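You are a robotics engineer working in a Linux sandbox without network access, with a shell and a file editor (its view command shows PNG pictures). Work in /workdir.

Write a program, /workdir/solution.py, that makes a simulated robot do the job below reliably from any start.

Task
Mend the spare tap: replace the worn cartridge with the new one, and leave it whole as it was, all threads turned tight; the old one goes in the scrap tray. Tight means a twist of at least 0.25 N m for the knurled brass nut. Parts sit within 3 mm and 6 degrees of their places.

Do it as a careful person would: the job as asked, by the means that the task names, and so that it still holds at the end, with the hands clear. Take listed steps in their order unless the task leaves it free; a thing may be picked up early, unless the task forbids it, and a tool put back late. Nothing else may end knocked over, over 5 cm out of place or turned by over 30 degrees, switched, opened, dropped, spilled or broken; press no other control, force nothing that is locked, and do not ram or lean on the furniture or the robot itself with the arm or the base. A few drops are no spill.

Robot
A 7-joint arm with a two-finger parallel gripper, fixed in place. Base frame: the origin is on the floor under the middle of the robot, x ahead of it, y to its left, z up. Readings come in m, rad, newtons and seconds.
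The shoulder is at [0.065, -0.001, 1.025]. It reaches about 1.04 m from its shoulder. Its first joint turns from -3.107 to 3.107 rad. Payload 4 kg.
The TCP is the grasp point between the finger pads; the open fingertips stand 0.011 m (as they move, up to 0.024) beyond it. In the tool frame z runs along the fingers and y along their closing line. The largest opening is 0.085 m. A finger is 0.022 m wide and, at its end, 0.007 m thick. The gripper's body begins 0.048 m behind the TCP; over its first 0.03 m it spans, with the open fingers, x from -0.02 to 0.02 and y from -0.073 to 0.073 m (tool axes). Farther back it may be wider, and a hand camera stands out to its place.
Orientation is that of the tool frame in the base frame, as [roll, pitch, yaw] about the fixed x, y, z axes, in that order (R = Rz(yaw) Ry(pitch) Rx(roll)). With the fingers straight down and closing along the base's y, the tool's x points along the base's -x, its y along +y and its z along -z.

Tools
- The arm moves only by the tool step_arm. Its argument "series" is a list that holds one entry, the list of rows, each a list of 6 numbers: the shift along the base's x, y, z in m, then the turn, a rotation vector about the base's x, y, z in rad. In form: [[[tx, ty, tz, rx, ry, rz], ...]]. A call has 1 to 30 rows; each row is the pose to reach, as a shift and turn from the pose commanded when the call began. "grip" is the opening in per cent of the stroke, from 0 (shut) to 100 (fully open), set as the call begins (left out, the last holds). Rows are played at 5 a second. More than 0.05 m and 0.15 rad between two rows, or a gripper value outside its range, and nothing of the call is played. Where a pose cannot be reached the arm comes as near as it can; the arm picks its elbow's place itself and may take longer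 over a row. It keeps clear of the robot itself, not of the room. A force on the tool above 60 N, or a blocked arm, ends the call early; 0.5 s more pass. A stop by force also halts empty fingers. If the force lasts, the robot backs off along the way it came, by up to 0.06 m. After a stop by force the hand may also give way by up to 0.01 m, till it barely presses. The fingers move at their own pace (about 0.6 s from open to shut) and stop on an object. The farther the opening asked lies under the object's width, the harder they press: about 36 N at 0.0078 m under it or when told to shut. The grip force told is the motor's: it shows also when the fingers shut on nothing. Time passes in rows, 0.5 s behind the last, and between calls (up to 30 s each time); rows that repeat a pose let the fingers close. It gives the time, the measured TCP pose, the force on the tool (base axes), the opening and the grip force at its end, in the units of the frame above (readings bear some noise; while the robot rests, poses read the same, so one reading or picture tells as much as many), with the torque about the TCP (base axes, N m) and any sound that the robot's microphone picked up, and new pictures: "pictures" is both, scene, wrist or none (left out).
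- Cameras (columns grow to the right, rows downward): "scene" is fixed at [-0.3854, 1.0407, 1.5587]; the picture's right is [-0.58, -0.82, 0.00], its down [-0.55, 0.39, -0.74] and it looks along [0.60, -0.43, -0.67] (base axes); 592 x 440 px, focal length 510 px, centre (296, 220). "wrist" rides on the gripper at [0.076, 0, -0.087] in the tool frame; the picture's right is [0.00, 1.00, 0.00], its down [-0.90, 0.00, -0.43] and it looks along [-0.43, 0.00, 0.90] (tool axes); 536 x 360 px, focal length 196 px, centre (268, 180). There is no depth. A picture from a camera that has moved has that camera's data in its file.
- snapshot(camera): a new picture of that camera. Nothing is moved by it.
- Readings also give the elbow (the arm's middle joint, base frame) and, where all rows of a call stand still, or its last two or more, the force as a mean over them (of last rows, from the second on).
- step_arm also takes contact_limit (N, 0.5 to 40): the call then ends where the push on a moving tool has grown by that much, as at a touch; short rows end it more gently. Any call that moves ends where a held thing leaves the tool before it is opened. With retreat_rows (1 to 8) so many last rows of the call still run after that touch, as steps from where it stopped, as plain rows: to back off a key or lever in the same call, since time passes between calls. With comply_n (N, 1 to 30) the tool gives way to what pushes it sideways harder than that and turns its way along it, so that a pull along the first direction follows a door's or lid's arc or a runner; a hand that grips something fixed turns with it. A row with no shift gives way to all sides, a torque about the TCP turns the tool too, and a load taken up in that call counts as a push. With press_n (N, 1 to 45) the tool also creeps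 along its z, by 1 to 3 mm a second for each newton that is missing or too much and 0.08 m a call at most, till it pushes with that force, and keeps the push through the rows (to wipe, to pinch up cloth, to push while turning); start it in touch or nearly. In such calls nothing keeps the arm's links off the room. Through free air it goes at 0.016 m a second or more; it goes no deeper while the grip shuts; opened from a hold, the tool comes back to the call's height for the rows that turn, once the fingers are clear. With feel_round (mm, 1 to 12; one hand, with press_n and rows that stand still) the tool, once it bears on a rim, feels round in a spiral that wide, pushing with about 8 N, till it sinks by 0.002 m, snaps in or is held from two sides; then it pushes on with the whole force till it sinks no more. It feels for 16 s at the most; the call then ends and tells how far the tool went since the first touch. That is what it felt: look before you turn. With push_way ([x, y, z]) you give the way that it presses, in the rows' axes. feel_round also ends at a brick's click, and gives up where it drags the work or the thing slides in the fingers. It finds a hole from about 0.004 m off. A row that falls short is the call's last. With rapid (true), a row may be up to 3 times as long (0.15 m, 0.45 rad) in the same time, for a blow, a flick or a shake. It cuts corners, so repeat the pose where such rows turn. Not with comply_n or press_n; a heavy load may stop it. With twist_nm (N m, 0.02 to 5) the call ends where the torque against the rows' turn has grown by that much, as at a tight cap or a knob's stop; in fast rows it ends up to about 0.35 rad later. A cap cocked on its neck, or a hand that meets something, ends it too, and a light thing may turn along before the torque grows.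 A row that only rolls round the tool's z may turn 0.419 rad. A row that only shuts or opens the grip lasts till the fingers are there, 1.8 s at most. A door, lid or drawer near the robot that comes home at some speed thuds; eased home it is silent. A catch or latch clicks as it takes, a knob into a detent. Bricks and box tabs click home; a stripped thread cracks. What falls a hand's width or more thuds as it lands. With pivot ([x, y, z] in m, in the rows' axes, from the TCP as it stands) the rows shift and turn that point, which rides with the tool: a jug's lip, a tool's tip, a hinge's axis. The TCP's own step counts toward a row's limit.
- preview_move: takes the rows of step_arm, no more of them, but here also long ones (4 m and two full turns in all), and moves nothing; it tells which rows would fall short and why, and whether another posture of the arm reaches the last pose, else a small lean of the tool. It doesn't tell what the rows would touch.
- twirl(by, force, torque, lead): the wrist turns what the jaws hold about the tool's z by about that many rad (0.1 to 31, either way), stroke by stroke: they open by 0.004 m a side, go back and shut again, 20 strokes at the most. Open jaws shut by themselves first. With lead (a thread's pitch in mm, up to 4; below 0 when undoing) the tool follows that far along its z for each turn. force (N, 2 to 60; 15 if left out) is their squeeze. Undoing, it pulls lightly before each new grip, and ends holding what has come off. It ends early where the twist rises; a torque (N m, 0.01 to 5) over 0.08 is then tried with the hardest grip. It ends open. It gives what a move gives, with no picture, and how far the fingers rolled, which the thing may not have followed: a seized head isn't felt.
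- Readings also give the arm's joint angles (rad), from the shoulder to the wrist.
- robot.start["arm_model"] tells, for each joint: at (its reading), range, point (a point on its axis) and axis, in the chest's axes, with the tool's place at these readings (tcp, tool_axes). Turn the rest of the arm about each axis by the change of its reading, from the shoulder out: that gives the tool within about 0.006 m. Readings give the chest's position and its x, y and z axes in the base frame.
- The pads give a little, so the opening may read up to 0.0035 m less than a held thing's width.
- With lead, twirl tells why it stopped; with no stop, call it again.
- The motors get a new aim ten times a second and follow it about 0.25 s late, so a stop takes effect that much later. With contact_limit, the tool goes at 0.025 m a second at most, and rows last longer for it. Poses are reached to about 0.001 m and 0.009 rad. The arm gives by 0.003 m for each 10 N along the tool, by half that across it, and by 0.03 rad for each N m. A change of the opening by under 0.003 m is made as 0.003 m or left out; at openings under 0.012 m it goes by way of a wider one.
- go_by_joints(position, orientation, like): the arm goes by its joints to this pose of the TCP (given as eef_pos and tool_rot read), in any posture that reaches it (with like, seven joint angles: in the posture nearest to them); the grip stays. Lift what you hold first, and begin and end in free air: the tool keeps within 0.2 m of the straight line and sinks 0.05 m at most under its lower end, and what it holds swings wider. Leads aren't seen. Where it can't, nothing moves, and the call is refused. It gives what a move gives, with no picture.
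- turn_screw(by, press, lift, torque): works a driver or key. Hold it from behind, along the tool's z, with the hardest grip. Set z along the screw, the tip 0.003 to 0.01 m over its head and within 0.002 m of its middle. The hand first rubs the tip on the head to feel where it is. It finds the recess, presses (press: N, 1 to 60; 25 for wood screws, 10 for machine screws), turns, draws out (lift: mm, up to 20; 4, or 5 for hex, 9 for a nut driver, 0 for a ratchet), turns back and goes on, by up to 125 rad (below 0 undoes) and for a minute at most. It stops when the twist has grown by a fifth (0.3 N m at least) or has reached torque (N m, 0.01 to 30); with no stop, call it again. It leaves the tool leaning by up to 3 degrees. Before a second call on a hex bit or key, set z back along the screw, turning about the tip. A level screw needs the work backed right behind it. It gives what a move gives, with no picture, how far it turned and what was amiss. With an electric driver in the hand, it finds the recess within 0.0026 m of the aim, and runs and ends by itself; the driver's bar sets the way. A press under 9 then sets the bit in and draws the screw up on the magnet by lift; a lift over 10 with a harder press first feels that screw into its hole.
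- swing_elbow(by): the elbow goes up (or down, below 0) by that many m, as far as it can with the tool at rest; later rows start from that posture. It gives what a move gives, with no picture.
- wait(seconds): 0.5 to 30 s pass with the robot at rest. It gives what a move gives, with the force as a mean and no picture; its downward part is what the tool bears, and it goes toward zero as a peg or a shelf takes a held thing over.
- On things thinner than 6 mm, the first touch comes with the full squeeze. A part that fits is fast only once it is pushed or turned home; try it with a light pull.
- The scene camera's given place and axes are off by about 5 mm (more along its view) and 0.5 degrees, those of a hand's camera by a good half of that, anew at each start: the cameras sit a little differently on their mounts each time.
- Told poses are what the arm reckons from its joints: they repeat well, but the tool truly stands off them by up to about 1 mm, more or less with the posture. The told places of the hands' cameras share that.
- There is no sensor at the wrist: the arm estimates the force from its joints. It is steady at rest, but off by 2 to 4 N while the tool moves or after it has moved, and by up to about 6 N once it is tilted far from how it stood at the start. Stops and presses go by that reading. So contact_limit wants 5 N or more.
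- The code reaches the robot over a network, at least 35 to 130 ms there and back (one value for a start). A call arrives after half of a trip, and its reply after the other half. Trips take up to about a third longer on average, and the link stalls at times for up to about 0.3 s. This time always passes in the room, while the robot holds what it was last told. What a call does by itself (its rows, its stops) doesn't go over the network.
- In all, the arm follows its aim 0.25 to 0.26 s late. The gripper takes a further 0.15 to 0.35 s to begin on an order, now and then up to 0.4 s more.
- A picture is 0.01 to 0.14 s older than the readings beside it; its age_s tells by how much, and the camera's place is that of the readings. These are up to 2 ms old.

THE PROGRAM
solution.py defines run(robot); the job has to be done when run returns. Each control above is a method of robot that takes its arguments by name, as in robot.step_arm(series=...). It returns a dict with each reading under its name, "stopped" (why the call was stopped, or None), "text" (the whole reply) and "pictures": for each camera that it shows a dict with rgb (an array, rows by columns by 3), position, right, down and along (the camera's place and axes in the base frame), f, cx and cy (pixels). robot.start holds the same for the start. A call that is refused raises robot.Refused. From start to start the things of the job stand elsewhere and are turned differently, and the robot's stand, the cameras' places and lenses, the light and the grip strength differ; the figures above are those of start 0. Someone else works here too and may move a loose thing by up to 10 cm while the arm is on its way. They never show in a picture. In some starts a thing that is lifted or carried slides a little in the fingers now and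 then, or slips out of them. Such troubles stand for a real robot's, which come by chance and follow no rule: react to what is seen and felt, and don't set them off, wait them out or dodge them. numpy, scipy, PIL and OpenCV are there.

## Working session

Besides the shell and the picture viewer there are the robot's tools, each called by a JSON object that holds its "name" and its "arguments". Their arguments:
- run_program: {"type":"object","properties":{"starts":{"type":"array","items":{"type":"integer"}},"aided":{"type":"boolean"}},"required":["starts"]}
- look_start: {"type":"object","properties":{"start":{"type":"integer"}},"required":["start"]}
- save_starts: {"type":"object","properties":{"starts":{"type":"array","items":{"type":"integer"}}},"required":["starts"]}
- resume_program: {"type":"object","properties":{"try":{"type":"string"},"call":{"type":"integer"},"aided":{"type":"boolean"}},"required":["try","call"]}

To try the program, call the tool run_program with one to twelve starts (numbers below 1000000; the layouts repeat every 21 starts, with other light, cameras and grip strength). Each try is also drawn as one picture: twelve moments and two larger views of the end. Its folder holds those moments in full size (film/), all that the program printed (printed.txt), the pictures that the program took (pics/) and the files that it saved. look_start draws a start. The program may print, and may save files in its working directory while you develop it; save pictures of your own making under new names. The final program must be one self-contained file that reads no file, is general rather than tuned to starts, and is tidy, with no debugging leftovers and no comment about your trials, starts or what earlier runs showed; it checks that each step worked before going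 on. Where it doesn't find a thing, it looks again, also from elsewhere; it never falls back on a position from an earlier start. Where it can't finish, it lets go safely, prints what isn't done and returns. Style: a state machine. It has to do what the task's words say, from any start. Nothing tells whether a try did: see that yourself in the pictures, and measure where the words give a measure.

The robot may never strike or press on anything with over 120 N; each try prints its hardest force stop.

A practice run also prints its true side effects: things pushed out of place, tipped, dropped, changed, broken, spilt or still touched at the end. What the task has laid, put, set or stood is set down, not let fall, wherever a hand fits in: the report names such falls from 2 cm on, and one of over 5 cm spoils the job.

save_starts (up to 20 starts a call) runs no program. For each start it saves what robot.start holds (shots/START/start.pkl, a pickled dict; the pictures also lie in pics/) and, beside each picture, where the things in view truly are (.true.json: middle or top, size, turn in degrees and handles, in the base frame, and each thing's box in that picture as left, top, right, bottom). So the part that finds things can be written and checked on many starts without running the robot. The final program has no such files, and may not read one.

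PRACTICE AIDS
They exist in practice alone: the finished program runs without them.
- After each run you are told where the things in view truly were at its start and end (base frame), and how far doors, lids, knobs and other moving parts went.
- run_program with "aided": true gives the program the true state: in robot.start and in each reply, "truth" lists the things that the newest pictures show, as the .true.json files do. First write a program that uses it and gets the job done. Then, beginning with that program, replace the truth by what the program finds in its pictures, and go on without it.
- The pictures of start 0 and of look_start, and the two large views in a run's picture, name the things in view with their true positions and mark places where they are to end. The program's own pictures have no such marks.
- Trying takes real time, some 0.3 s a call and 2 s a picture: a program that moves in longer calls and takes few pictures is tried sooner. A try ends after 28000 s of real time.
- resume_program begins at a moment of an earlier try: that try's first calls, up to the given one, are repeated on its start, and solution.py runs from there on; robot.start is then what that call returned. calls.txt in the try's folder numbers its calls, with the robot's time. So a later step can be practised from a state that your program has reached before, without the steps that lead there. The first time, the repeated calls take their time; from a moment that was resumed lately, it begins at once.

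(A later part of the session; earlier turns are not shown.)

```bash
cd /workdir; cat > lib0.py <<'E'
import numpy as np, cv2, pickle, math
from scipy.spatial.transform import Rotation as Rot

def down(yaw):
    """tool frame, fingers down, tool x (camera side) pointing along heading yaw"""
    c, s = math.cos(yaw), math.sin(yaw)
    return np.array([[c, s, 0], [s, -c, 0], [0, 0, -1.0]])

class Arm:
    def __init__(s, robot):
        s.r = robot; s.last = robot.start; s.sync(); s.n = 0
    def sync(s):
        s.p = np.array(s.last['eef_pos'], float)
        s.R = Rot.from_euler('xyz', s.last['tool_rot']).as_matrix()
    def log(s, tag=''):
        r = s.last
        print(tag, 't', r['t'], 'p', r['eef_pos'], 'rot', r['tool_rot'], 'F', r['force'], 'M', r['moment'], 'gap', r['finger_gap'], r['finger_force'], 'j7', r['joint angles'][6], 'STOP' if r['stopped'] else '', r['stopped'] or '')
        extra=[l for l in r['text'].split('\n') if not l.startswith(('t:','eef_pos','tool_rot','force:','moment','finger_','joint a','elbow','chest'))]
        if extra: print('     ',extra)
    def move(s, p=None, R=None, step=0.04, rstep=0.14, hold=0, tag='', **kw):
        p = s.p if p is None else np.array(p, float); R = s.R if R is None else R
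        while True:
            d = p - s.p; w = Rot.from_matrix(R @ s.R.T).as_rotvec()
            n = max(1, int(math.ceil(max(np.linalg.norm(d) / step, np.linalg.norm(w) / rstep))))
            m = min(n, 30 - hold)
            rows = [list(np.r_[d, w] * (i + 1) / n) for i in range(m)]
            k = dict(kw)
            if m == n: rows += [rows[-1]] * hold
            else: k.pop('pictures', None)
            s.last = s.r.step_arm(series=[rows], **k)
            if s.last['stopped']:
                s.sync(); break
            s.p = s.p + d * m / n; s.R = Rot.from_rotvec(w * m / n).as_matrix() @ s.R
            if m == n: break
        s.log(tag)
        return s.last
    def grip(s, gap, tag='grip', **kw):
        s.last = s.r.step_arm(series=[[[0]*6]], grip=float(np.clip(gap/0.085*100,0,100)), **kw); s.log(tag); return s.last
    def snap(s, name, cam='wrist'):
        r = s.r.snapshot(camera=cam); pic = r['pictures'][cam]
        pickle.dump(dict(pic=pic, pos=s.last['eef_pos'], rot=s.last['tool_rot'], gap=s.last['finger_gap'], truth=r.get('truth')), open(f'{name}.pkl', 'wb'))
        cv2.imwrite(f'v_{name}.png', pic['rgb'][:, :, ::-1])
        return pic
    def look(s, target, direction, dist, side, off=0.0):
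        """camera at dist from target, looking along direction; side = approx tool x; off = target's angle above the optical axis"""
        z = np.array(direction, float); z /= np.linalg.norm(z)
        x = np.array(side, float); x -= z * (x @ z); x /= np.linalg.norm(x)
        C = np.c_[x, np.cross(z, x), z]
        R = C @ Rot.from_rotvec([0, math.atan2(.43, .9) - off, 0]).as_matrix()
        cam = np.array(target) - z * dist
        return cam - R @ np.array([.076, 0, -.087]), R
def things(r): return {t['name']: t for t in r['truth']} if isinstance(r['truth'], list) else r['truth']
E
cat > solution.py <<'E'
import sys; sys.path.insert(0,'/workdir')
exec(open('/workdir/lib0.py').read())
def run(robot):
    a=Arm(robot); print(robot.start['truth'])
    b0=np.array([0.155,1.121,.74]); b1=np.array([0.3596,0.7527,.74]); up=np.array([0.48995,0.825,1.0])-b1
    e=b1-b0; n=np.cross(e,up); n/=np.linalg.norm(n); print(n)
    a.move([0.0,0.55,1.2],down(math.pi*0.6))
    a.move([0.1,0.7,1.15],down(0.5))
    for i,(u,v) in enumerate([(.5,.5),(.15,.68),(.38,.68),(.62,.68),(.85,.68),(.85,.3),(.62,.3),(.38,.3),(.15,.3)]):
        p,R=a.look(b0+e*u+up*v,-n,0.28 if i==0 else 0.15,up,off=0.25)
        print(p,robot.preview_move(series=[[list(np.r_[p-a.p,Rot.from_matrix(R@a.R.T).as_rotvec()])]])['text'])
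        a.move(p,R,hold=1); a.snap(f'sheet{i}')
E
```

```text
(no output)
```

{"name": "run_program", "arguments": {"starts": [0], "aided": true}}

```text
start 0: the program ran to its end; ended at 22 s after 29 calls; force stops 1, the hardest at 60 N; side effects: none; picture: runs/003_start0/film.png
truly, at the start (base frame, m): spare tap middle [0.288, 0.573, 0.806], turned -65.0 degrees; new cartridge middle [0.061, 0.843, 0.781], turned -40.0 degrees; chrome dome middle [0.31, 0.524, 0.879], turned -65.0 degrees; tap lever middle [0.297, 0.553, 0.918], turned -65.0 degrees; scrap top [0.495, 0.389, 0.744], turned -66.0 degrees
truly, at the end (base frame, m): spare tap middle [0.254, 0.706, 0.861], turned -83.0 degrees; new cartridge middle [0.059, 0.866, 0.781], turned -20.0 degrees; chrome dome middle [0.247, 0.769, 0.926], turned -83.0 degrees; tap lever middle [0.241, 0.811, 0.901], turned -83.0 degrees; scrap top [0.495, 0.389, 0.744], turned -66.0 degrees; tap leaflet middle [0.334, 0.981, 0.873], turned -60.0 degrees; spares insert middle [0.061, 0.843, 0.744], turned -40.0 degrees
 16.7, 10.8] M [0.6, 1.38, -1.46] gap 0.0851 0.1 j7 -1.773  
      ["joints allow a turn about the tool's z of: [1.222, -6.283]"]
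[0.30512013 0.79471698 0.79281223] every row is in reach
 t 15.4 p [0.2627, 0.6002, 0.8274] rot [1.937, -0.402, 1.935] F [2.4, 2.0, 2.5] M [0.19, 0.24, 0.06] gap 0.0858 0.0 j7 -1.815 STOP stopped in row 3: the force on the tool passed its limit at 60 N (the readings are from after the stop); the commanded pose is now the measured one
      ["joints allow a turn about the tool's z of: [1.222, -4.887]", 'stops so far: 1, the hardest at 60 N', 'stopped in row 3: the force on the tool passed its limit at 60 N (the readings are from after the stop); the commanded pose is now the measured one']
[0.25806213 0.87942598 0.79281223] would fall short: row 1 (row 1: joint 4 at its end (1 is at the shoulder); short by 0.017 m and 0.07 rad; no clear posture reaches the last pose from here; it does with the tool turned by [0.14, 0.087, 0.489] rad about the base axes)
 t 18.6 p [0.2582, 0.8638, 0.7938] rot [2.922, -1.248, 0.74] F [5.3, 4.1, 0.7] M [-0.02, 0.17, 0.04] gap 0.0851 0.0 j7 -1.564  
      ['out of reach, approached as far as the arm can: row 9 (row 9: joint 4 at its end (1 is at the shoulder); short by 0.017 m and 0.07 rad)', "joints allow a turn about the tool's z of: [1.396, -4.538]", 'stops so far: 1, the hardest at 60 N']
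[0.20895813 0.96781798 0.79281223] would fall short: row 1 (row 1: joint 4 at its end (1 is at the shoulder); short by 0.099 m and 0.0 rad; no clear posture reaches the last pose from here)
 t 20.1 p [0.2571, 0.8643, 0.794] rot [2.925, -1.246, 0.74] F [5.8, 3.9, -1.0] M [0.13, 0.05, 0.0] gap 0.0851 0.0 j7 -1.553  
      ['out of reach, approached as far as the arm can: row 1 (row 1: joint 4 at its end (1 is at the shoulder); short by 0.032 m and 0.0 rad)', "joints allow a turn about the tool's z of: [1.396, -4.538]", 'stops so far: 1, the hardest at 60 N']
[0.16190013 1.05252698 0.79281223] would fall short: row 1 (row 1: joint 4 at its end (1 is at the shoulder); short by 0.095 m and 0.0 rad; no clear posture reaches the last pose from here)
 t 21.9 p [0.2556, 0.8656, 0.7947] rot [2.932, -1.246, 0.738] F [5.1, 3.9, -1.1] M [0.13, 0.09, 0.08] gap 0.0851 0.1 j7 -1.557  
      ['out of reach, approached as far as the arm can: row 1 (row 1: joint 4 at its end (1 is at the shoulder); short by 0.031 m and 0.0 rad)', "joints allow a turn about the tool's z of: [1.396, -4.538]", 'stops so far: 1, the hardest at 60 N']
```

```bash
cd /workdir; ls runs/003_start0 runs/003_start0/*/ | head -80; head -c 2500 runs/003_start0/printed.txt
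```

```text
runs/003_start0:
calls.txt
film
film.png
pics
printed.txt
sheet0.pkl
sheet1.pkl
sheet2.pkl
sheet3.pkl
sheet4.pkl
sheet5.pkl
sheet6.pkl
sheet7.pkl
sheet8.pkl
solution.py
v_sheet0.png
v_sheet1.png
v_sheet2.png
v_sheet3.png
v_sheet4.png
v_sheet5.png
v_sheet6.png
v_sheet7.png
v_sheet8.png

runs/003_start0/film/:
00_0s.png
01_0s.png
02_6s.png
03_6s.png
04_6s.png
05_13s.png
06_13s.png
07_19s.png
08_19s.png
09_19s.png
10_22s.png
11_22s.png

runs/003_start0/pics/:
000_scene.json
000_scene.png
000_wrist.json
000_wrist.png
006_wrist.json
006_wrist.png
009_wrist.json
009_wrist.png
012_wrist.json
012_wrist.png
016_wrist.json
016_wrist.png
019_wrist.json
019_wrist.png
022_wrist.json
022_wrist.png
026_wrist.json
026_wrist.png
029_wrist.json
029_wrist.png
032_wrist.json
032_wrist.png
[{'name': 'spare tap', 'centre': [0.288, 0.573, 0.806], 'size': [0.256, 0.13, 0.132], 'yaw': -65.0, 'tilt': 0, 'foot_top_z': [0.74, 0.872]}, {'name': 'new cartridge', 'centre': [0.061, 0.843, 0.781], 'size': [0.035, 0.035, 0.072], 'yaw': -40.0, 'tilt': 0, 'foot_top_z': [0.745, 0.817]}, {'name': 'chrome dome', 'centre': [0.31, 0.524, 0.879], 'size': [0.056, 0.056, 0.043], 'yaw': -65.0, 'tilt': 0, 'foot_top_z': [0.858, 0.901]}, {'name': 'tap lever', 'centre': [0.297, 0.553, 0.918], 'size': [0.108, 0.044, 0.033], 'yaw': -65.0, 'tilt': 0, 'foot_top_z': [0.901, 0.934]}, {'name': 'scrap', 'top': [0.495, 0.389, 0.744], 'size': [0.134, 0.104], 'yaw': -66.0}]
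[-0.75837817 -0.42129833  0.49736332]
 t 1.3 p [-0.0595, 0.3736, 1.1285] rot [3.14, 0.0, 3.122] F [-0.7, 0.0, 1.3] M [0.12, -0.1, -0.1] gap 0.0851 0.0 j7 1.098  
      ["out of reach, approached as far as the arm can: row 1 (row 1: the arm would meet the robot's body; short by 0.02 m and 0.122 rad)", "joints allow a turn about the tool's z of: [0.175, 0.0]"]
 t 3.8 p [0.0403, 0.5239, 1.0787] rot [3.138, 0.0, 1.738] F [0.2, 0.3, -2.2] M [0.17, -0.05, 0.11] gap 0.0851 0.1 j7 0.047  
      ["joints allow a turn about the tool's z of: [1.745, -3.316]"]
[0.16099097 0.8833132  0.90946946] every row is in reach
 t 6.5 p [0.1016, 0.7073, 0.8378] rot [1.909, -0.312, 1.971] F [6.3, 1.7, -2.0] M [0.2, 0.07, 0.29] gap 0.0851 0.1 j7 -1.058  
      ["joints allow a turn about the tool's z of: [3.142, -4.189]"]
[0.21143313 1.08000098 0.89161223] would fall short: row 1 (row 1: joint 4 at its end (1 is at the shoulder); short by 0.056 m and 0.0 rad; no clear posture reaches the last pose from here; it does with the tool turned by [0.017, 0.279, 0.454] rad about the base axes)
 t 8.9 p [0.139, 0.849, 0.8249] rot [1.915, -0.318, 1.969] F [3.2, 2.5, -1.5] M [0.18, -0.04, -0.05] gap 0.0851 0.1 j7 -0.4  
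      ['out of reach, approached as far as the arm can: row 5 (row 5: joint 4 at its end (1 is at the shoulder); short by 0.022 m and 0.0 rad)', "joints allow a turn about the tool's z of: [2.618, -3.491]"]
[0.25849113 0.99529198 0.89161223] every row is in reach
 t 11.2 p [0.1863, 0.7642, 0.8249] rot [1.915, -0.32, 1.969] F [2.9, 5.4, -1.4] M [0.04, -0.13, -0.48] gap 0.0851 0.1 j7 -0.956  
      ["joints allow a turn about the tool's z of: [3.142, -4.014]"]
[0.30759513 0.90689998 0.89161223] every row is in reach
 t 12.7 p [0.2329, 0.68, 0.8316] rot [1.911, -0.316, 1.979] F [0.9, 10.7, 6.2] M [-0.29, -0.34, -0.37] gap 0.0851 0.5 
```

```bash
cd /workdir; python3 -c "
import cv2,numpy as np
ims=[cv2.resize(cv2.imread(f'runs/003_start0/v_sheet{i}.png'),None,fx=1.6,fy=1.6,interpolation=cv2.INTER_CUBIC) for i in (2,3,6,7)]
cv2.imwrite('tmp/a.png',np.vstack([np.hstack(ims[:2]),np.hstack(ims[2:])]))"
```

```text
(no output)
```

View /workdir/tmp/a.png

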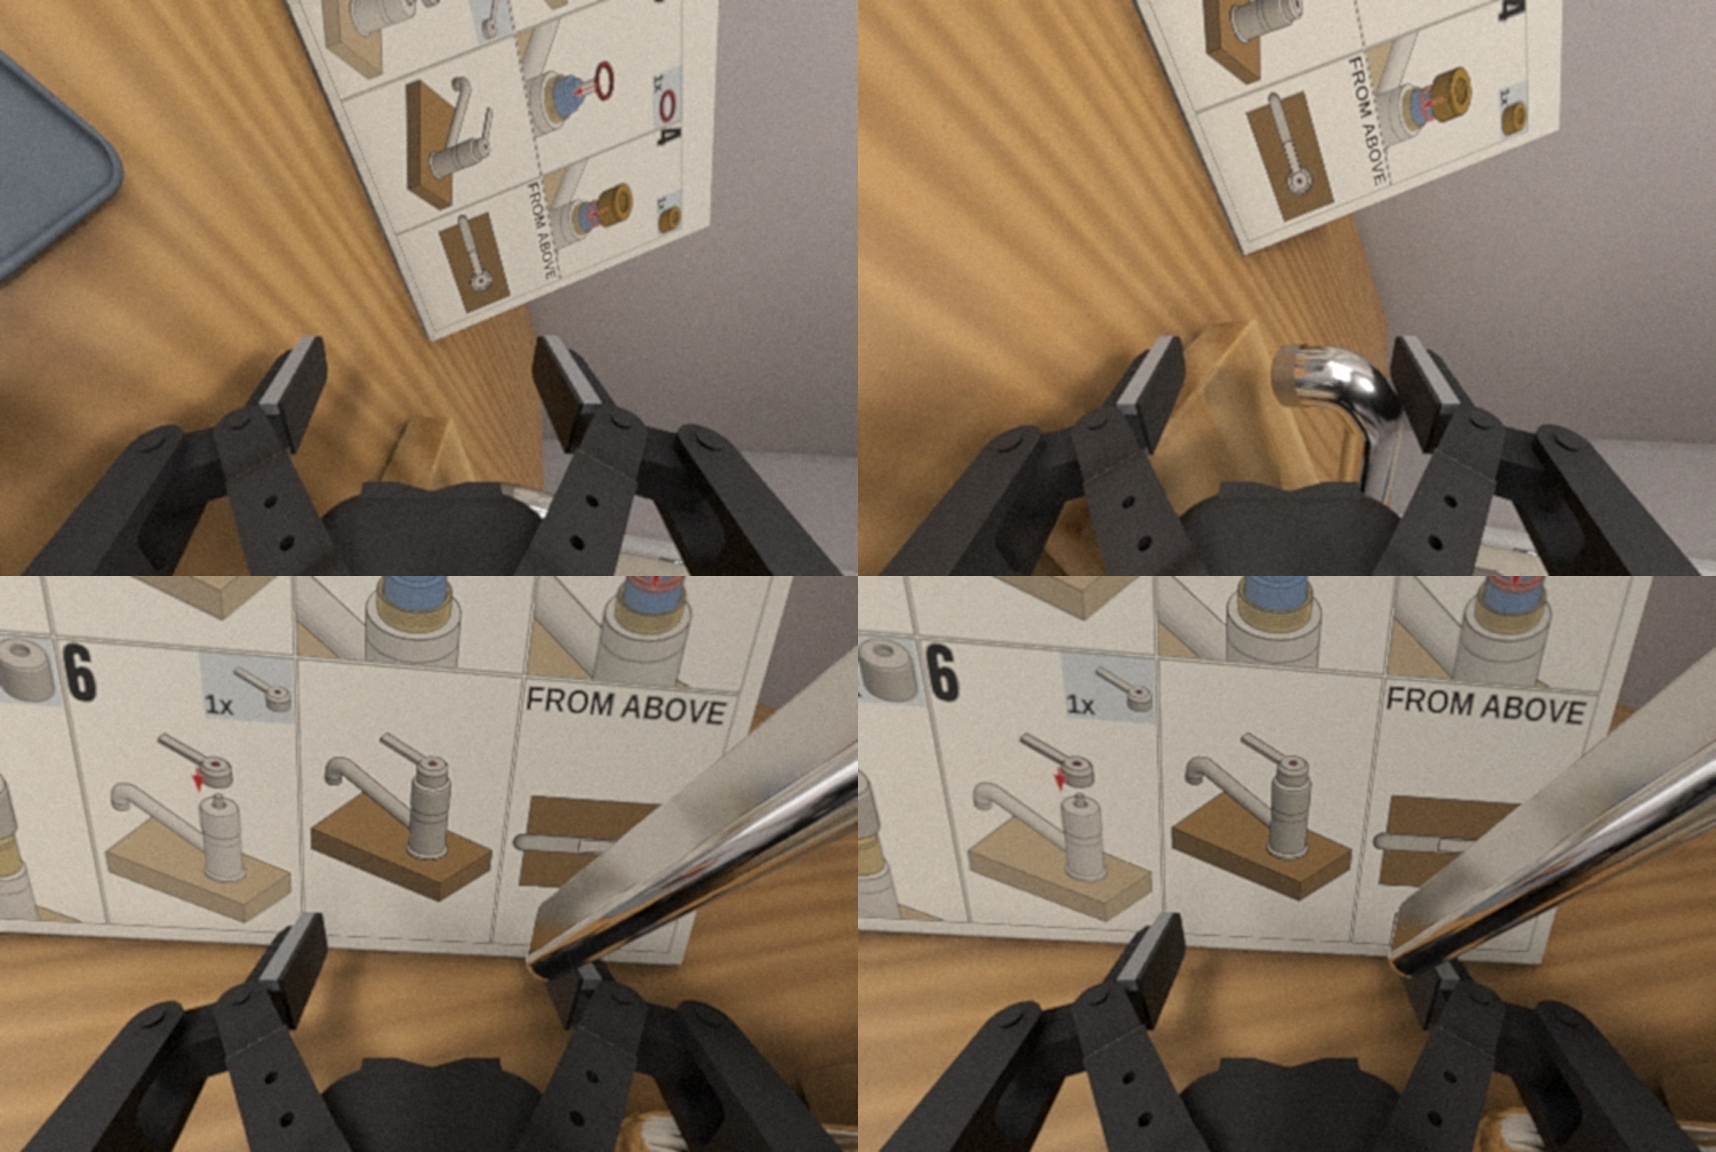

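```bash
cd /workdir; python3 - <<'E'
s=open('lib0.py').read()
s=s.replace("if s.last['stopped']:\n                s.sync(); break","if s.last['stopped'] or 'out of reach' in s.last['text']:\n                s.sync(); break")
s=s.replace("    def grip(s,","""    def jump(s, p, R):
        az = math.atan2(p[1], p[0] - .06); hd = math.atan2(R[1, 0], R[0, 0])
        j7 = (hd - az + math.pi) % (2 * math.pi) - math.pi
        s.last = s.r.go_by_joints(position=list(map(float, p)), orientation=list(Rot.from_matrix(R).as_euler('xyz')), like=[az, .6, 0, 1.2, 0, 1.3, j7])
        s.sync(); s.log('jump'); print(s.last['joint angles'], s.last['elbow'])
    def grip(s,""")
s=s.replace("if not l.startswith(('t:',","if not l.startswith(('joints allow','t:',")
open('lib0.py','w').write(s)
E
cat > tmp/geo.py <<'E'
import pickle, numpy as np
d=pickle.load(open('shots/5/start.pkl','rb'))
p=d['pictures']['scene']
def ray(u,v): return p['along']+p['right']*(u-p['cx'])/p['f']+p['down']*(v-p['cy'])/p['f']
def hit(u,v,z):
    r=ray(u,v); return p['position']+r*(z-p['position'][2])/r[2]
a=hit(1249-1184,780-440,.74); b=hit(1407-1184,680-440,.74)
print(a,b,np.linalg.norm(a-b))
e=(b-a)/np.linalg.norm(b-a)
r=ray(1355-1184,569-440); t=((b-p['position'])@e)/(r@e); print(p['position']+t*r)
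E
python3 tmp/geo.py
```

```text
[-0.00728605  1.04661609  0.74      ] [0.28530724 0.74902472 0.74      ] 0.4173385353949846
[0.39346617 0.85536712 1.0005029 ]
```

```bash
cd /workdir; cat > solution.py <<'E'
exec(open('/workdir/lib0.py').read())
def run(robot):
    a=Arm(robot); T=things(robot.start)
    b0=np.array([-0.007,1.0466,.74]); b1=np.array([0.2853,0.749,.74]); up=np.array([0.3935,0.8554,1.0])-b1
    e=b1-b0; n=np.cross(e,up); n/=np.linalg.norm(n); print(n)
    a.jump([0.3,0.45,1.12],down(0.8))
    a.move([0.25,0.62,1.05],down(0.8))
    for i,(u,v) in enumerate([(.8,.68),(.6,.68),(.38,.68),(.2,.68),(.2,.35)]):
        p,R=a.look(b0+e*u+up*v,-n,0.15,up,off=0.3)
        print(p)
        a.move(p,R,hold=1); a.snap(f'sheet{i}')
    a.move([0.15,0.65,1.05],down(0.8))
    c=np.array(T['new cartridge']['centre'])
    for i,h in enumerate([0,1.57,3.14]):
        a.move(c+[0,0,.15],down(h))
        p,R=a.look(c,[-math.cos(h)*.7,-math.sin(h)*.7,-.75],0.13,[math.cos(h),math.sin(h),0],off=0.1)
        print(p)
        a.move(c+[0,0,.05],down(h),hold=1); a.snap(f'new{i}')
        a.move(c+[0,0,.15],down(h))
    a.move(c+[0,0,.28],down(3.14))
    c=np.array(T['chrome dome']['centre'])
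    for i,h in enumerate([2.34,0.77,-0.8]):
        a.move(c+[0,0,.15],down(h))
        a.move(c+[0,0,.085],down(h),hold=1); a.snap(f'tap{i}')
E
```

```text
(no output)
```

{"name": "run_program", "arguments": {"starts": [5], "aided": true}}

```text
start 5: the program ran to its end; ended at 55 s after 35 calls; force stops 0; side effects: none; picture: runs/004_start5/film.png
truly, at the start (base frame, m): spare tap middle [0.251, 0.44, 0.806], turned -46.0 degrees; new cartridge middle [-0.004, 0.725, 0.781], turned -22.0 degrees; chrome dome middle [0.288, 0.401, 0.879], turned -46.0 degrees; tap lever middle [0.266, 0.425, 0.918], turned -46.0 degrees; scrap top [0.443, 0.244, 0.744], turned -62.0 degrees; scrap tray middle [0.443, 0.244, 0.755], turned -62.0 degrees
truly, at the end (base frame, m): spare tap middle [0.251, 0.44, 0.806], turned -46.0 degrees; new cartridge middle [-0.004, 0.725, 0.781], turned -22.0 degrees; chrome dome middle [0.288, 0.401, 0.879], turned -46.0 degrees; tap lever middle [0.266, 0.425, 0.918], turned -46.0 degrees; scrap top [0.443, 0.244, 0.744], turned -62.0 degrees; scrap tray middle [0.443, 0.244, 0.755], turned -62.0 degrees
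d 0.0 rad)']
 t 31.6 p [-0.0031, 0.7212, 0.8601] rot [-3.129, -0.001, 0.33] F [0.8, -2.0, -1.1] M [0.31, 0.09, -0.13] gap 0.0853 0.1 j7 -1.34  
      ['out of reach, approached as far as the arm can: row 3 (row 3: joint 4 at its end (1 is at the shoulder); short by 0.005 m and 0.07 rad)']
[-0.0040123   0.70955912  0.82604327]
 t 34.4 p [-0.0036, 0.7239, 0.8311] rot [-3.136, -0.003, 1.569] F [0.4, -2.1, 2.1] M [0.27, 0.07, -0.2] gap 0.0853 0.2 j7 -0.106  
 t 35.3 p [-0.0033, 0.7234, 0.8414] rot [-3.136, -0.005, 1.569] F [0.9, -0.7, 1.3] M [0.19, 0.17, -0.23] gap 0.0853 0.1 j7 -0.101  
      ['out of reach, approached as far as the arm can: row 1 (row 1: joint 4 at its end (1 is at the shoulder); short by 0.023 m and 0.0 rad)']
 t 36.6 p [-0.0034, 0.7215, 0.8638] rot [3.137, -0.014, 1.962] F [0.8, -1.9, 0.1] M [0.28, 0.24, -0.16] gap 0.0853 0.1 j7 0.286  
      ['out of reach, approached as far as the arm can: row 4 (row 4: joint 4 at its end (1 is at the shoulder); short by 0.008 m and 0.14 rad)']
[0.01144086 0.72497541 0.82604327]
 t 39.4 p [-0.004, 0.7241, 0.8307] rot [3.138, -0.005, 3.138] F [1.7, -5.8, 2.4] M [0.88, 0.22, -0.25] gap 0.0853 0.0 j7 1.459  
 t 40.2 p [-0.0038, 0.7228, 0.8414] rot [3.137, -0.005, 3.138] F [0.0, 0.1, 2.9] M [-0.07, 0.08, -0.2] gap 0.0853 0.1 j7 1.457  
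      ['out of reach, approached as far as the arm can: row 1 (row 1: joint 4 at its end (1 is at the shoulder); short by 0.023 m and 0.0 rad)']
 t 41.2 p [-0.0043, 0.7209, 0.8671] rot [3.126, -0.005, 3.138] F [2.0, -1.4, -0.2] M [0.36, 0.31, -0.19] gap 0.0853 0.1 j7 1.449  
      ['out of reach, approached as far as the arm can: row 1 (row 1: joint 4 at its end (1 is at the shoulder); short by 0.013 m and 0.0 rad)']
 t 44.9 p [0.2884, 0.4005, 1.0284] rot [3.14, 0.003, 2.338] F [-0.1, -1.4, -0.2] M [0.13, 0.07, -0.19] gap 0.0853 0.0 j7 0.81  
 t 46.1 p [0.2881, 0.4009, 0.9625] rot [-3.141, 0.005, 2.34] F [1.4, -3.2, 1.4] M [0.55, 0.35, -0.2] gap 0.0853 0.1 j7 0.74  
 t 49.1 p [0.2884, 0.4013, 1.0281] rot [-3.138, 0.004, 0.772] F [-0.3, -1.9, -0.4] M [0.24, -0.02, -0.23] gap 0.0853 0.1 j7 -0.555  
 t 50.3 p [0.2882, 0.4008, 0.9627] rot [-3.138, 0.005, 0.775] F [1.3, -1.9, 1.6] M [0.26, 0.2, -0.16] gap 0.0853 0.2 j7 -0.59  
 t 53.4 p [0.2883, 0.4012, 1.0283] rot [-3.136, 0.005, -0.802] F [2.7, -3.3, -0.3] M [0.34, 0.35, -0.14] gap 0.0853 0.1 j7 -1.96  
 t 54.5 p [0.288, 0.4011, 0.963] rot [-3.138, 0.004, -0.798] F [2.5, -2.1, 0.0] M [0.37, 0.42, -0.16] gap 0.0853 0.1 j7 -1.99
```

```bash
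cd /workdir; cat > mont.py <<'E'
import sys,cv2,numpy as np
# usage: mont.py out cols scale x0,y0,x1,y1 files...
out,cols,sc,box=sys.argv[1],int(sys.argv[2]),float(sys.argv[3]),sys.argv[4]
ims=[]
for f in sys.argv[5:]:
    im=cv2.imread(f)
    if box!='-':
        x0,y0,x1,y1=map(int,box.split(',')); im=im[y0:y1,x0:x1]
    im=cv2.resize(im,None,fx=sc,fy=sc,interpolation=cv2.INTER_CUBIC)
    cv2.putText(im,f.split('/')[-1][:-4],(4,14),0,0.5,(0,255,255),1)
    ims.append(im)
while len(ims)%cols: ims.append(ims[0]*0)
cv2.imwrite(out,np.vstack([np.hstack(ims[i:i+cols]) for i in range(0,len(ims),cols)]))
E
R=runs/004_start5; python3 mont.py tmp/a.png 2 1.6 40,0,500,260 $R/v_sheet{0,1,2,3}.png;  python3 mont.py tmp/b.png 3 2.4 160,60,376,300 $R/v_new{0,1,2}.png $R/v_tap{0,1,2}.png
```

```text
(no output)
```

View /workdir/tmp/a.png

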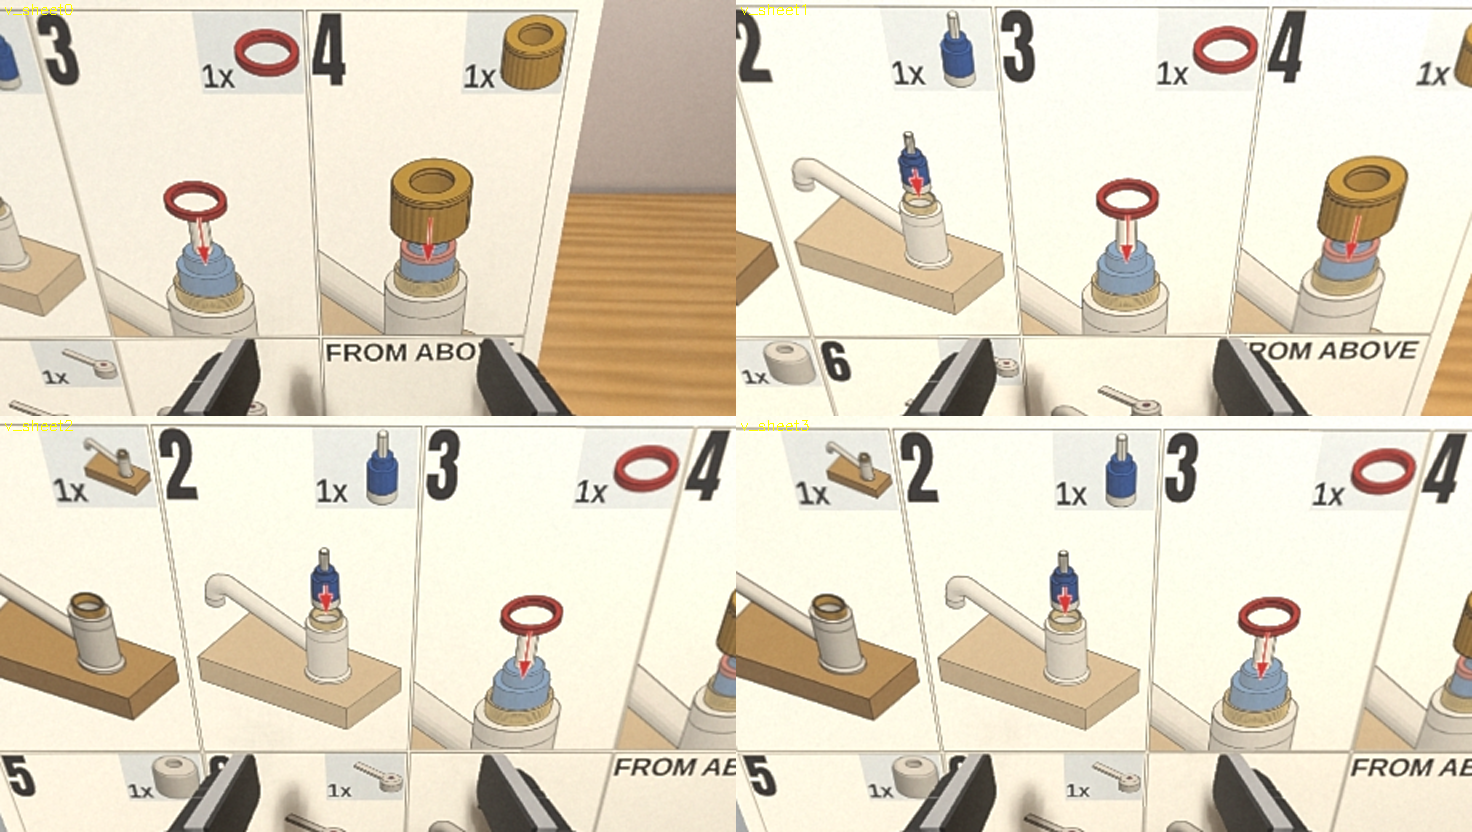

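View /workdir/tmp/b.png

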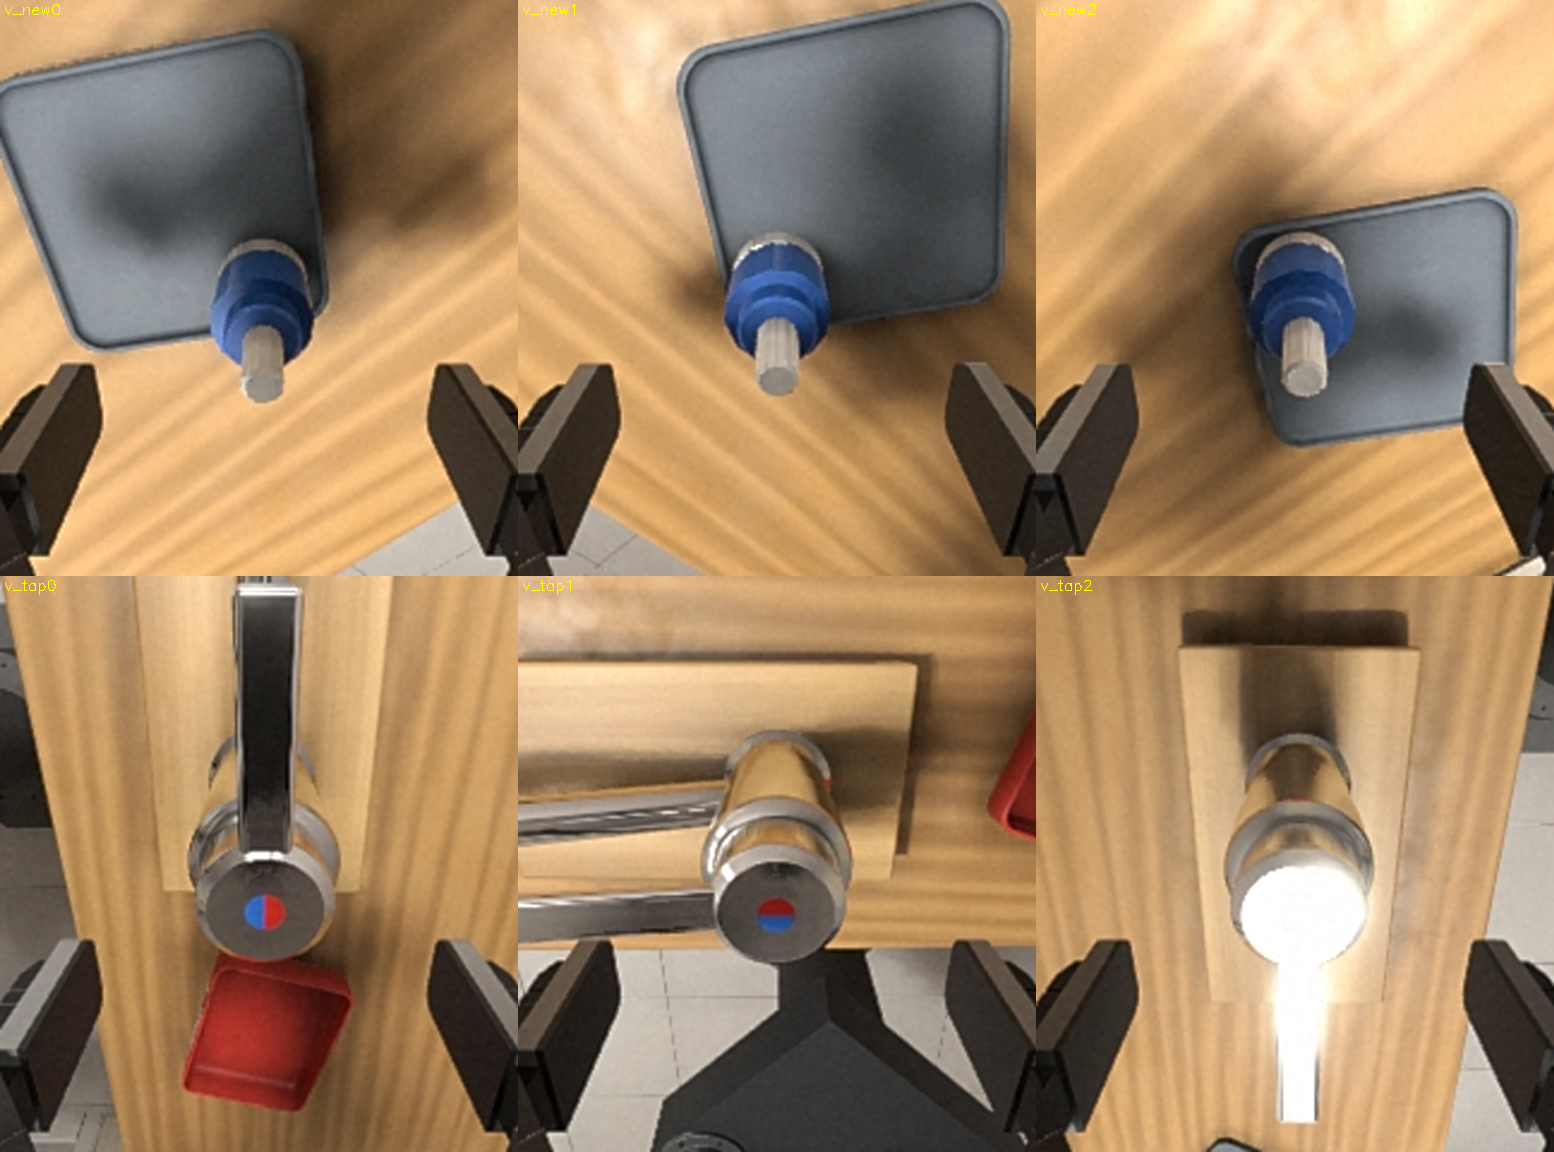

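```bash
cd /workdir; cat > solution.py <<'E'
exec(open('/workdir/lib0.py').read())
def tr(a):
    r=a.r.snapshot(camera='wrist')
    for t in r['truth']: print('   T',t)
def run(robot):
    a=Arm(robot); T=things(robot.start)
    c=np.array(T['chrome dome']['centre']); c[2]=0; Z=np.array([0,0,1.])
    h=math.radians(T['tap lever']['yaw']+180); R=down(h)
    a.jump(c+Z*1.03,R)
    a.move(c+Z*0.926,R,hold=1,grip=75)
    a.grip(0); a.snap('lever_held')
    for z in (0.928,0.932,0.938,0.946,0.96): a.move(c+Z*z,hold=2,tag='pull')
    a.move(c+Z*0.99,hold=1); a.snap('lever_up'); a.snap('lever_up_s','scene'); tr(a)
    P=np.array([0.12,0.56,0])
    a.move(P+Z*0.99); a.move(P+Z*0.785); a.move(P+Z*0.755,contact_limit=6); a.grip(0.07); a.move(P+Z*0.82,hold=1); a.snap('lever_down'); tr(a)
    a.move(P+Z*0.99,grip=100)
    a.move(c+Z*0.99); a.move(c+Z*0.94,hold=1); a.snap('dome'); tr(a)
    a.move(c+Z*0.895,hold=1); a.grip(0); a.snap('dome_held')
    for z in (0.897,0.90,0.905,0.915,0.93): 
        r=a.move(c+Z*z,hold=2,tag='pull',contact_limit=15)
    a.move(c+Z*0.98,hold=1,contact_limit=15); a.snap('dome_up'); a.snap('dome_up_s','scene'); tr(a)
    P=np.array([0.40,0.50,0])
    a.move(P+Z*0.98); a.move(P+Z*0.79); a.move(P+Z*0.755,contact_limit=6); a.grip(0.085); a.move(P+Z*0.82,hold=1); a.snap('dome_down'); tr(a)
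    a.move(P+Z*0.99)
    a.move(c+Z*0.99); a.move(c+Z*0.93,hold=1); a.snap('nut'); a.snap('nut_s','scene'); tr(a)
E
```

```text
(no output)
```

{"name": "run_program", "arguments": {"starts": [5], "aided": true}}

```text
start 5: the program ran to its end; ended at 54 s after 50 calls; force stops 0; side effects: none; picture: runs/005_start5/film.png
truly, at the start (base frame, m): spare tap middle [0.251, 0.44, 0.806], turned -46.0 degrees; new cartridge middle [-0.004, 0.725, 0.781], turned -22.0 degrees; chrome dome middle [0.288, 0.401, 0.879], turned -46.0 degrees; tap lever middle [0.266, 0.425, 0.918], turned -46.0 degrees; scrap top [0.443, 0.244, 0.744], turned -62.0 degrees; scrap tray middle [0.443, 0.244, 0.755], turned -62.0 degrees
truly, at the end (base frame, m): spare tap middle [0.251, 0.44, 0.806], turned -46.0 degrees; new cartridge middle [-0.004, 0.725, 0.781], turned -22.0 degrees; knurled brass nut middle [0.288, 0.401, 0.876], turned -46.0 degrees; chrome dome middle [0.401, 0.501, 0.761], turned -46.0 degrees; tap lever middle [0.097, 0.585, 0.756], turned -46.0 degrees; worn cartridge middle [0.288, 0.401, 0.88], turned -46.0 degrees; scrap top [0.443, 0.244, 0.744], turned -62.0 degrees; scrap tray middle [0.443, 0.244, 0.755], turned -62.0 degrees
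p_z': [0.74, 0.872]}
   T {'name': 'new cartridge', 'centre': [-0.004, 0.725, 0.781], 'size': [0.035, 0.035, 0.072], 'yaw': -22.0, 'tilt': 0, 'foot_top_z': [0.745, 0.817]}
   T {'name': 'knurled brass nut', 'centre': [0.288, 0.401, 0.876], 'size': [0.049, 0.049, 0.03], 'yaw': -46.0, 'tilt': 0, 'foot_top_z': [0.861, 0.89]}
   T {'name': 'chrome dome', 'centre': [0.401, 0.501, 0.761], 'size': [0.056, 0.056, 0.043], 'yaw': -46.0, 'tilt': 0, 'foot_top_z': [0.74, 0.783]}
   T {'name': 'tap lever', 'centre': [0.097, 0.585, 0.756], 'size': [0.108, 0.044, 0.033], 'yaw': -46.0, 'tilt': 0, 'foot_top_z': [0.74, 0.773]}
   T {'name': 'worn cartridge', 'centre': [0.288, 0.401, 0.88], 'size': [0.035, 0.035, 0.072], 'yaw': -46.0, 'tilt': 0, 'foot_top_z': [0.844, 0.916]}
   T {'name': 'scrap', 'top': [0.443, 0.244, 0.744], 'size': [0.134, 0.104], 'yaw': -62.0}
   T {'name': 'scrap tray', 'centre': [0.443, 0.244, 0.755], 'size': [0.14, 0.11, 0.03], 'yaw': -62.0, 'tilt': 0, 'foot_top_z': [0.74, 0.77]}
 t 50.0 p [0.4003, 0.5008, 0.9889] rot [-3.138, 0.0, 2.337] F [1.5, -1.5, 0.7] M [0.19, 0.2, -0.22] gap 0.0849 0.1 j7 1.312  
 t 52.1 p [0.2886, 0.402, 0.9902] rot [-3.14, 0.0, 2.337] F [1.8, -3.8, 0.2] M [0.46, 0.32, -0.23] gap 0.0849 0.1 j7 1.227  
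 t 53.3 p [0.2889, 0.4013, 0.9295] rot [-3.138, 0.002, 2.337] F [0.8, -0.8, 2.5] M [0.14, 0.18, -0.12] gap 0.0849 0.1 j7 1.211  
   T {'name': 'spare tap', 'centre': [0.251, 0.44, 0.806], 'size': [0.256, 0.13, 0.132], 'yaw': -46.0, 'tilt': 0, 'foot_top_z': [0.74, 0.872]}
   T {'name': 'new cartridge', 'centre': [-0.004, 0.725, 0.781], 'size': [0.035, 0.035, 0.072], 'yaw': -22.0, 'tilt': 0, 'foot_top_z': [0.745, 0.817]}
   T {'name': 'knurled brass nut', 'centre': [0.288, 0.401, 0.876], 'size': [0.049, 0.049, 0.03], 'yaw': -46.0, 'tilt': 0, 'foot_top_z': [0.861, 0.89]}
   T {'name': 'chrome dome', 'centre': [0.401, 0.501, 0.761], 'size': [0.056, 0.056, 0.043], 'yaw': -46.0, 'tilt': 0, 'foot_top_z': [0.74, 0.783]}
   T {'name': 'tap lever', 'centre': [0.097, 0.585, 0.756], 'size': [0.108, 0.044, 0.033], 'yaw': -46.0, 'tilt': 0, 'foot_top_z': [0.74, 0.773]}
   T {'name': 'worn cartridge', 'centre': [0.288, 0.401, 0.88], 'size': [0.035, 0.035, 0.072], 'yaw': -46.0, 'tilt': 0, 'foot_top_z': [0.844, 0.916]}
   T {'name': 'scrap', 'top': [0.443, 0.244, 0.744], 'size': [0.134, 0.104], 'yaw': -62.0}
   T {'name': 'scrap tray', 'centre': [0.443, 0.244, 0.755], 'size': [0.14, 0.11, 0.03], 'yaw': -62.0, 'tilt': 0, 'foot_top_z': [0.74, 0.77]}
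```

```bash
cd /workdir; R=runs/005_start5; grep -v "   T " $R/printed.txt | cut -c1-170; cat $R/calls.txt | tail -5; python3 mont.py tmp/b.png 3 2.2 160,80,376,330 $R/v_{lever_held,lever_down,dome,dome_held,dome_down,nut}.png; sed -i 's/for t in r\[.truth.\]: print(.   T.,t)/pass/' solution.py
```

```text
jump t 4.2 p [0.2874, 0.4009, 1.0302] rot [3.141, -0.002, 2.34] F [2.4, -1.2, -1.1] M [0.21, 0.33, -0.17] gap 0.0853 0.1 j7 1.236  
[0.946, 0.387, -0.157, 1.431, 0.059, 1.328, 1.236] [0.1569, 0.1251, 1.4151]
 t 5.6 p [0.2885, 0.4004, 0.9261] rot [3.141, -0.002, 2.34] F [0.8, -0.7, 2.7] M [-0.07, 0.21, -0.14] gap 0.0639 0.1 j7 1.232  
grip t 7.5 p [0.2883, 0.4007, 0.9262] rot [3.141, -0.002, 2.34] F [1.8, -2.0, 1.6] M [0.12, 0.38, -0.04] gap 0.044 32.4 j7 1.23  
      ['mean force: [1.54, -1.89, 1.81]', 'heard: pop']
pull t 8.7 p [0.2887, 0.4007, 0.9276] rot [-3.14, -0.002, 2.34] F [1.2, -2.9, -2.1] M [0.34, 0.17, 0.0] gap 0.044 32.7 j7 1.23  
      ['mean force: [0.9, -2.84, -1.3]']
pull t 9.9 p [0.2886, 0.4008, 0.9314] rot [-3.14, -0.002, 2.34] F [-0.2, -2.4, -1.8] M [0.28, -0.07, -0.05] gap 0.044 33.0 j7 1.23  
      ['mean force: [-0.2, -2.45, -1.73]']
pull t 11.0 p [0.2886, 0.4009, 0.9375] rot [3.141, -0.002, 2.34] F [-0.1, -2.5, 0.6] M [0.37, -0.07, -0.15] gap 0.044 33.2 j7 1.232  
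      ['mean force: [-0.11, -2.48, 0.65]']
pull t 12.4 p [0.2886, 0.4007, 0.9457] rot [3.141, -0.002, 2.34] F [2.5, -4.5, -1.1] M [0.66, 0.39, -0.14] gap 0.044 32.5 j7 1.232  
      ['mean force: [2.33, -4.67, -0.88]']
pull t 13.6 p [0.2886, 0.4007, 0.9597] rot [3.141, -0.002, 2.34] F [1.8, -0.8, -0.5] M [0.2, 0.25, -0.26] gap 0.044 32.6 j7 1.234  
      ['mean force: [1.66, -1.31, -0.49]']
 t 14.5 p [0.2884, 0.4002, 0.9901] rot [3.141, -0.002, 2.34] F [0.6, -2.4, -1.0] M [0.33, 0.08, -0.26] gap 0.044 32.8 j7 1.236  
 t 16.6 p [0.1208, 0.5605, 0.989] rot [3.142, 0.001, 2.34] F [2.0, -2.2, -0.3] M [0.24, 0.25, -0.17] gap 0.044 32.1 j7 0.817  
 t 18.3 p [0.1209, 0.5603, 0.7842] rot [3.141, -0.002, 2.341] F [1.6, -0.8, 1.6] M [0.1, 0.17, -0.13] gap 0.044 33.2 j7 0.773  
 t 20.1 p [0.1191, 0.5601, 0.7652] rot [-3.14, 0.011, 2.344] F [-0.1, 0.7, 2.0] M [0.06, 0.24, -0.05] gap 0.044 32.8 j7 0.782 STOP stopped in row 1: the force on the tool
      ["stopped in row 1: the force on the tool changed by as much as was asked; the commanded pose now lies on the row's line, as far along as the tool got"]
grip t 21.2 p [0.1196, 0.5606, 0.7652] rot [3.14, 0.01, 2.335] F [0.9, 1.4, 1.1] M [-0.1, 0.31, -0.03] gap 0.0704 0.1 j7 0.775  
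      ['mean force: [0.66, 1.22, 1.22]']
 t 22.4 p [0.1221, 0.5603, 0.8203] rot [-3.14, 0.0, 2.337] F [0.9, -4.6, -0.5] M [0.54, 0.16, -0.15] gap 0.0704 0.1 j7 0.791  
 t 24.1 p [0.1218, 0.5597, 0.9904] rot [3.141, 0.0, 2.337] F [1.5, -3.3, 1.6] M [0.45, 0.31, -0.16] gap 0.0853 0.0 j7 0.806  
 t 26.1 p [0.2897, 0.4003, 0.99] rot [3.141, -0.002, 2.337] F [1.1, -1.9, 2.0] M [0.21, 0.15, -0.16] gap 0.0853 0.2 j7 1.236  
 t 27.2 p [0.2899, 0.4011, 0.94] rot [-3.14, 0.002, 2.337] F [2.3, -3.7, 0.8] M [0.53, 0.43, -0.16] gap 0.0853 0.0 j7 1.22  
 t 28.6 p [0.2894, 0.4011, 0.8954] rot [-3.14, 0.002, 2.337] F [-0.1, -2.1, -0.8] M [0.33, 0.03, -0.12] gap 0.0853 0.0 j7 1.225  
grip t 30.4 p [0.289, 0.4006, 0.8956] rot [-3.138, 0.0, 2.337] F [-1.1, -1.8, -0.9] M [0.21, 0.19, -0.14] gap 0.0561 32.2 j7 1.225  
      ['mean force: [-0.59, -2.07, -0.8]']
pull t 31.7 p [0.2894, 0.4006, 0.8969] rot [-3.138, 0.0, 2.337] F [-0.8, -2.7, -1.4] M [0.3, 0.09, -0.13] gap 0.0561 32.8 j7 1.227  
      ['mean force: [-1.0, -3.23, -0.89]', 'heard: pop']
pull t 32.9 p [0.2895, 0.4008, 0.9002] rot [-3.14, 0.0, 2.337] F [-0.2, -4.1, -2.6] M [0.56, 0.07, -0.19] gap 0.0561 32.2 j7 1.227  
      ['mean force: [-0.16, -3.9, -2.59]']
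pull t 34.1 p [0.2894, 0.4007, 0.9052] rot [-3.14, 0.0, 2.337] F [3.3, -2.4, -1.8] M [0.35, 0.56, -0.21] gap 0.0561 32.3 j7 1.227  
      ['mean force: [3.09, -2.63, -1.8]']
pull t 35.5 p [0.2893, 0.4009, 0.9152] rot [-3.14, 0.0, 2.337] F [0.2, -3.1, -1.0] M [0.4, 0.07, -0.25] gap 0.0561 33.0 j7 1.227  
      ['mean force: [0.36, -3.25, -0.94]']
pull t 37.0 p [0.2894, 0.4007, 0.9302] rot [-3.14, 0.0, 2.337] F [0.9, -1.3, -2.5] M [0.18, 0.18, -0.23] gap 0.0561 32.6 j7 1.229  
      ['mean force: [1.0, -1.56, -2.23]']
 t 39.8 p [0.2895, 0.4011, 0.9805] rot [-3.14, 0.0, 2.337] F [1.3, -2.0, -1.0] M [0.34, 0.28, -0.36] gap 0.0561 33.3 j7 1.234  
 t 41.6 p [0.4016, 0.4997, 0.9805] rot [-3.14, 0.0, 2.337] F [-0.4, -3.7, -0.4] M [0.49, 0.07, -0.1] gap 0.0561 32.8 j7 1.321  
 t 43.4 p [0.4014, 0.4998, 0.7902] rot [-3.14, 0.0, 2.337] F [0.7, -0.6, 0.7] M [0.14, 0.18, -0.14] gap 0.0561 32.3 j7 1.306  
 t 45.0 p [0.4013, 0.4997, 0.7775] rot [-3.138, 0.0, 2.337] F [0.5, -1.7, 1.6] M [0.27, 0.12, -0.12] gap 0.0561 33.1 j7 1.304 STOP stopped in row 1: the force on the tool
      ["stopped in row 1: the force on the tool changed by as much as was asked; the commanded pose now lies on the row's line, as far along as the tool got"]
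grip t 46.3 p [0.4013, 0.4997, 0.7775] rot [-3.138, 0.0, 2.337] F [0.6, -1.4, 1.0] M [0.26, 0.12, -0.13] gap 0.0849 0.0 j7 1.304  
      ['mean force: [0.55, -1.48, 1.2]']
 t 47.5 p [0.4002, 0.5004, 0.8201] rot [-3.14, 0.0, 2.337] F [-0.4, -1.4, -0.2] M [0.13, -0.06, -0.1] gap 0.0849 0.0 j7 1.302  
 t 50.0 p [0.4003, 0.5008, 0.9889] rot [-3.138, 0.0, 2.337] F [1.5, -1.5, 0.7] M [0.19, 0.2, -0.22] gap 0.0849 0.1 j7 1.312  
 t 52.1 p [0.2886, 0.402, 0.9902] rot [-3.14, 0.0, 2.337] F [1.8, -3.8, 0.2] M [0.46, 0.32, -0.23] gap 0.0849 0.1 j7 1.227  
 t 53.3 p [0.2889, 0.4013, 0.9295] rot [-3.138, 0.002, 2.337] F [0.8, -0.8, 2.5] M [0.14, 0.18, -0.12] gap 0.0849 0.1 j7 1.211  
46 52.1 s step_arm
47 53.3 s step_arm
48 53.3 s snapshot
49 53.4 s snapshot
50 53.5 s snapshot
```

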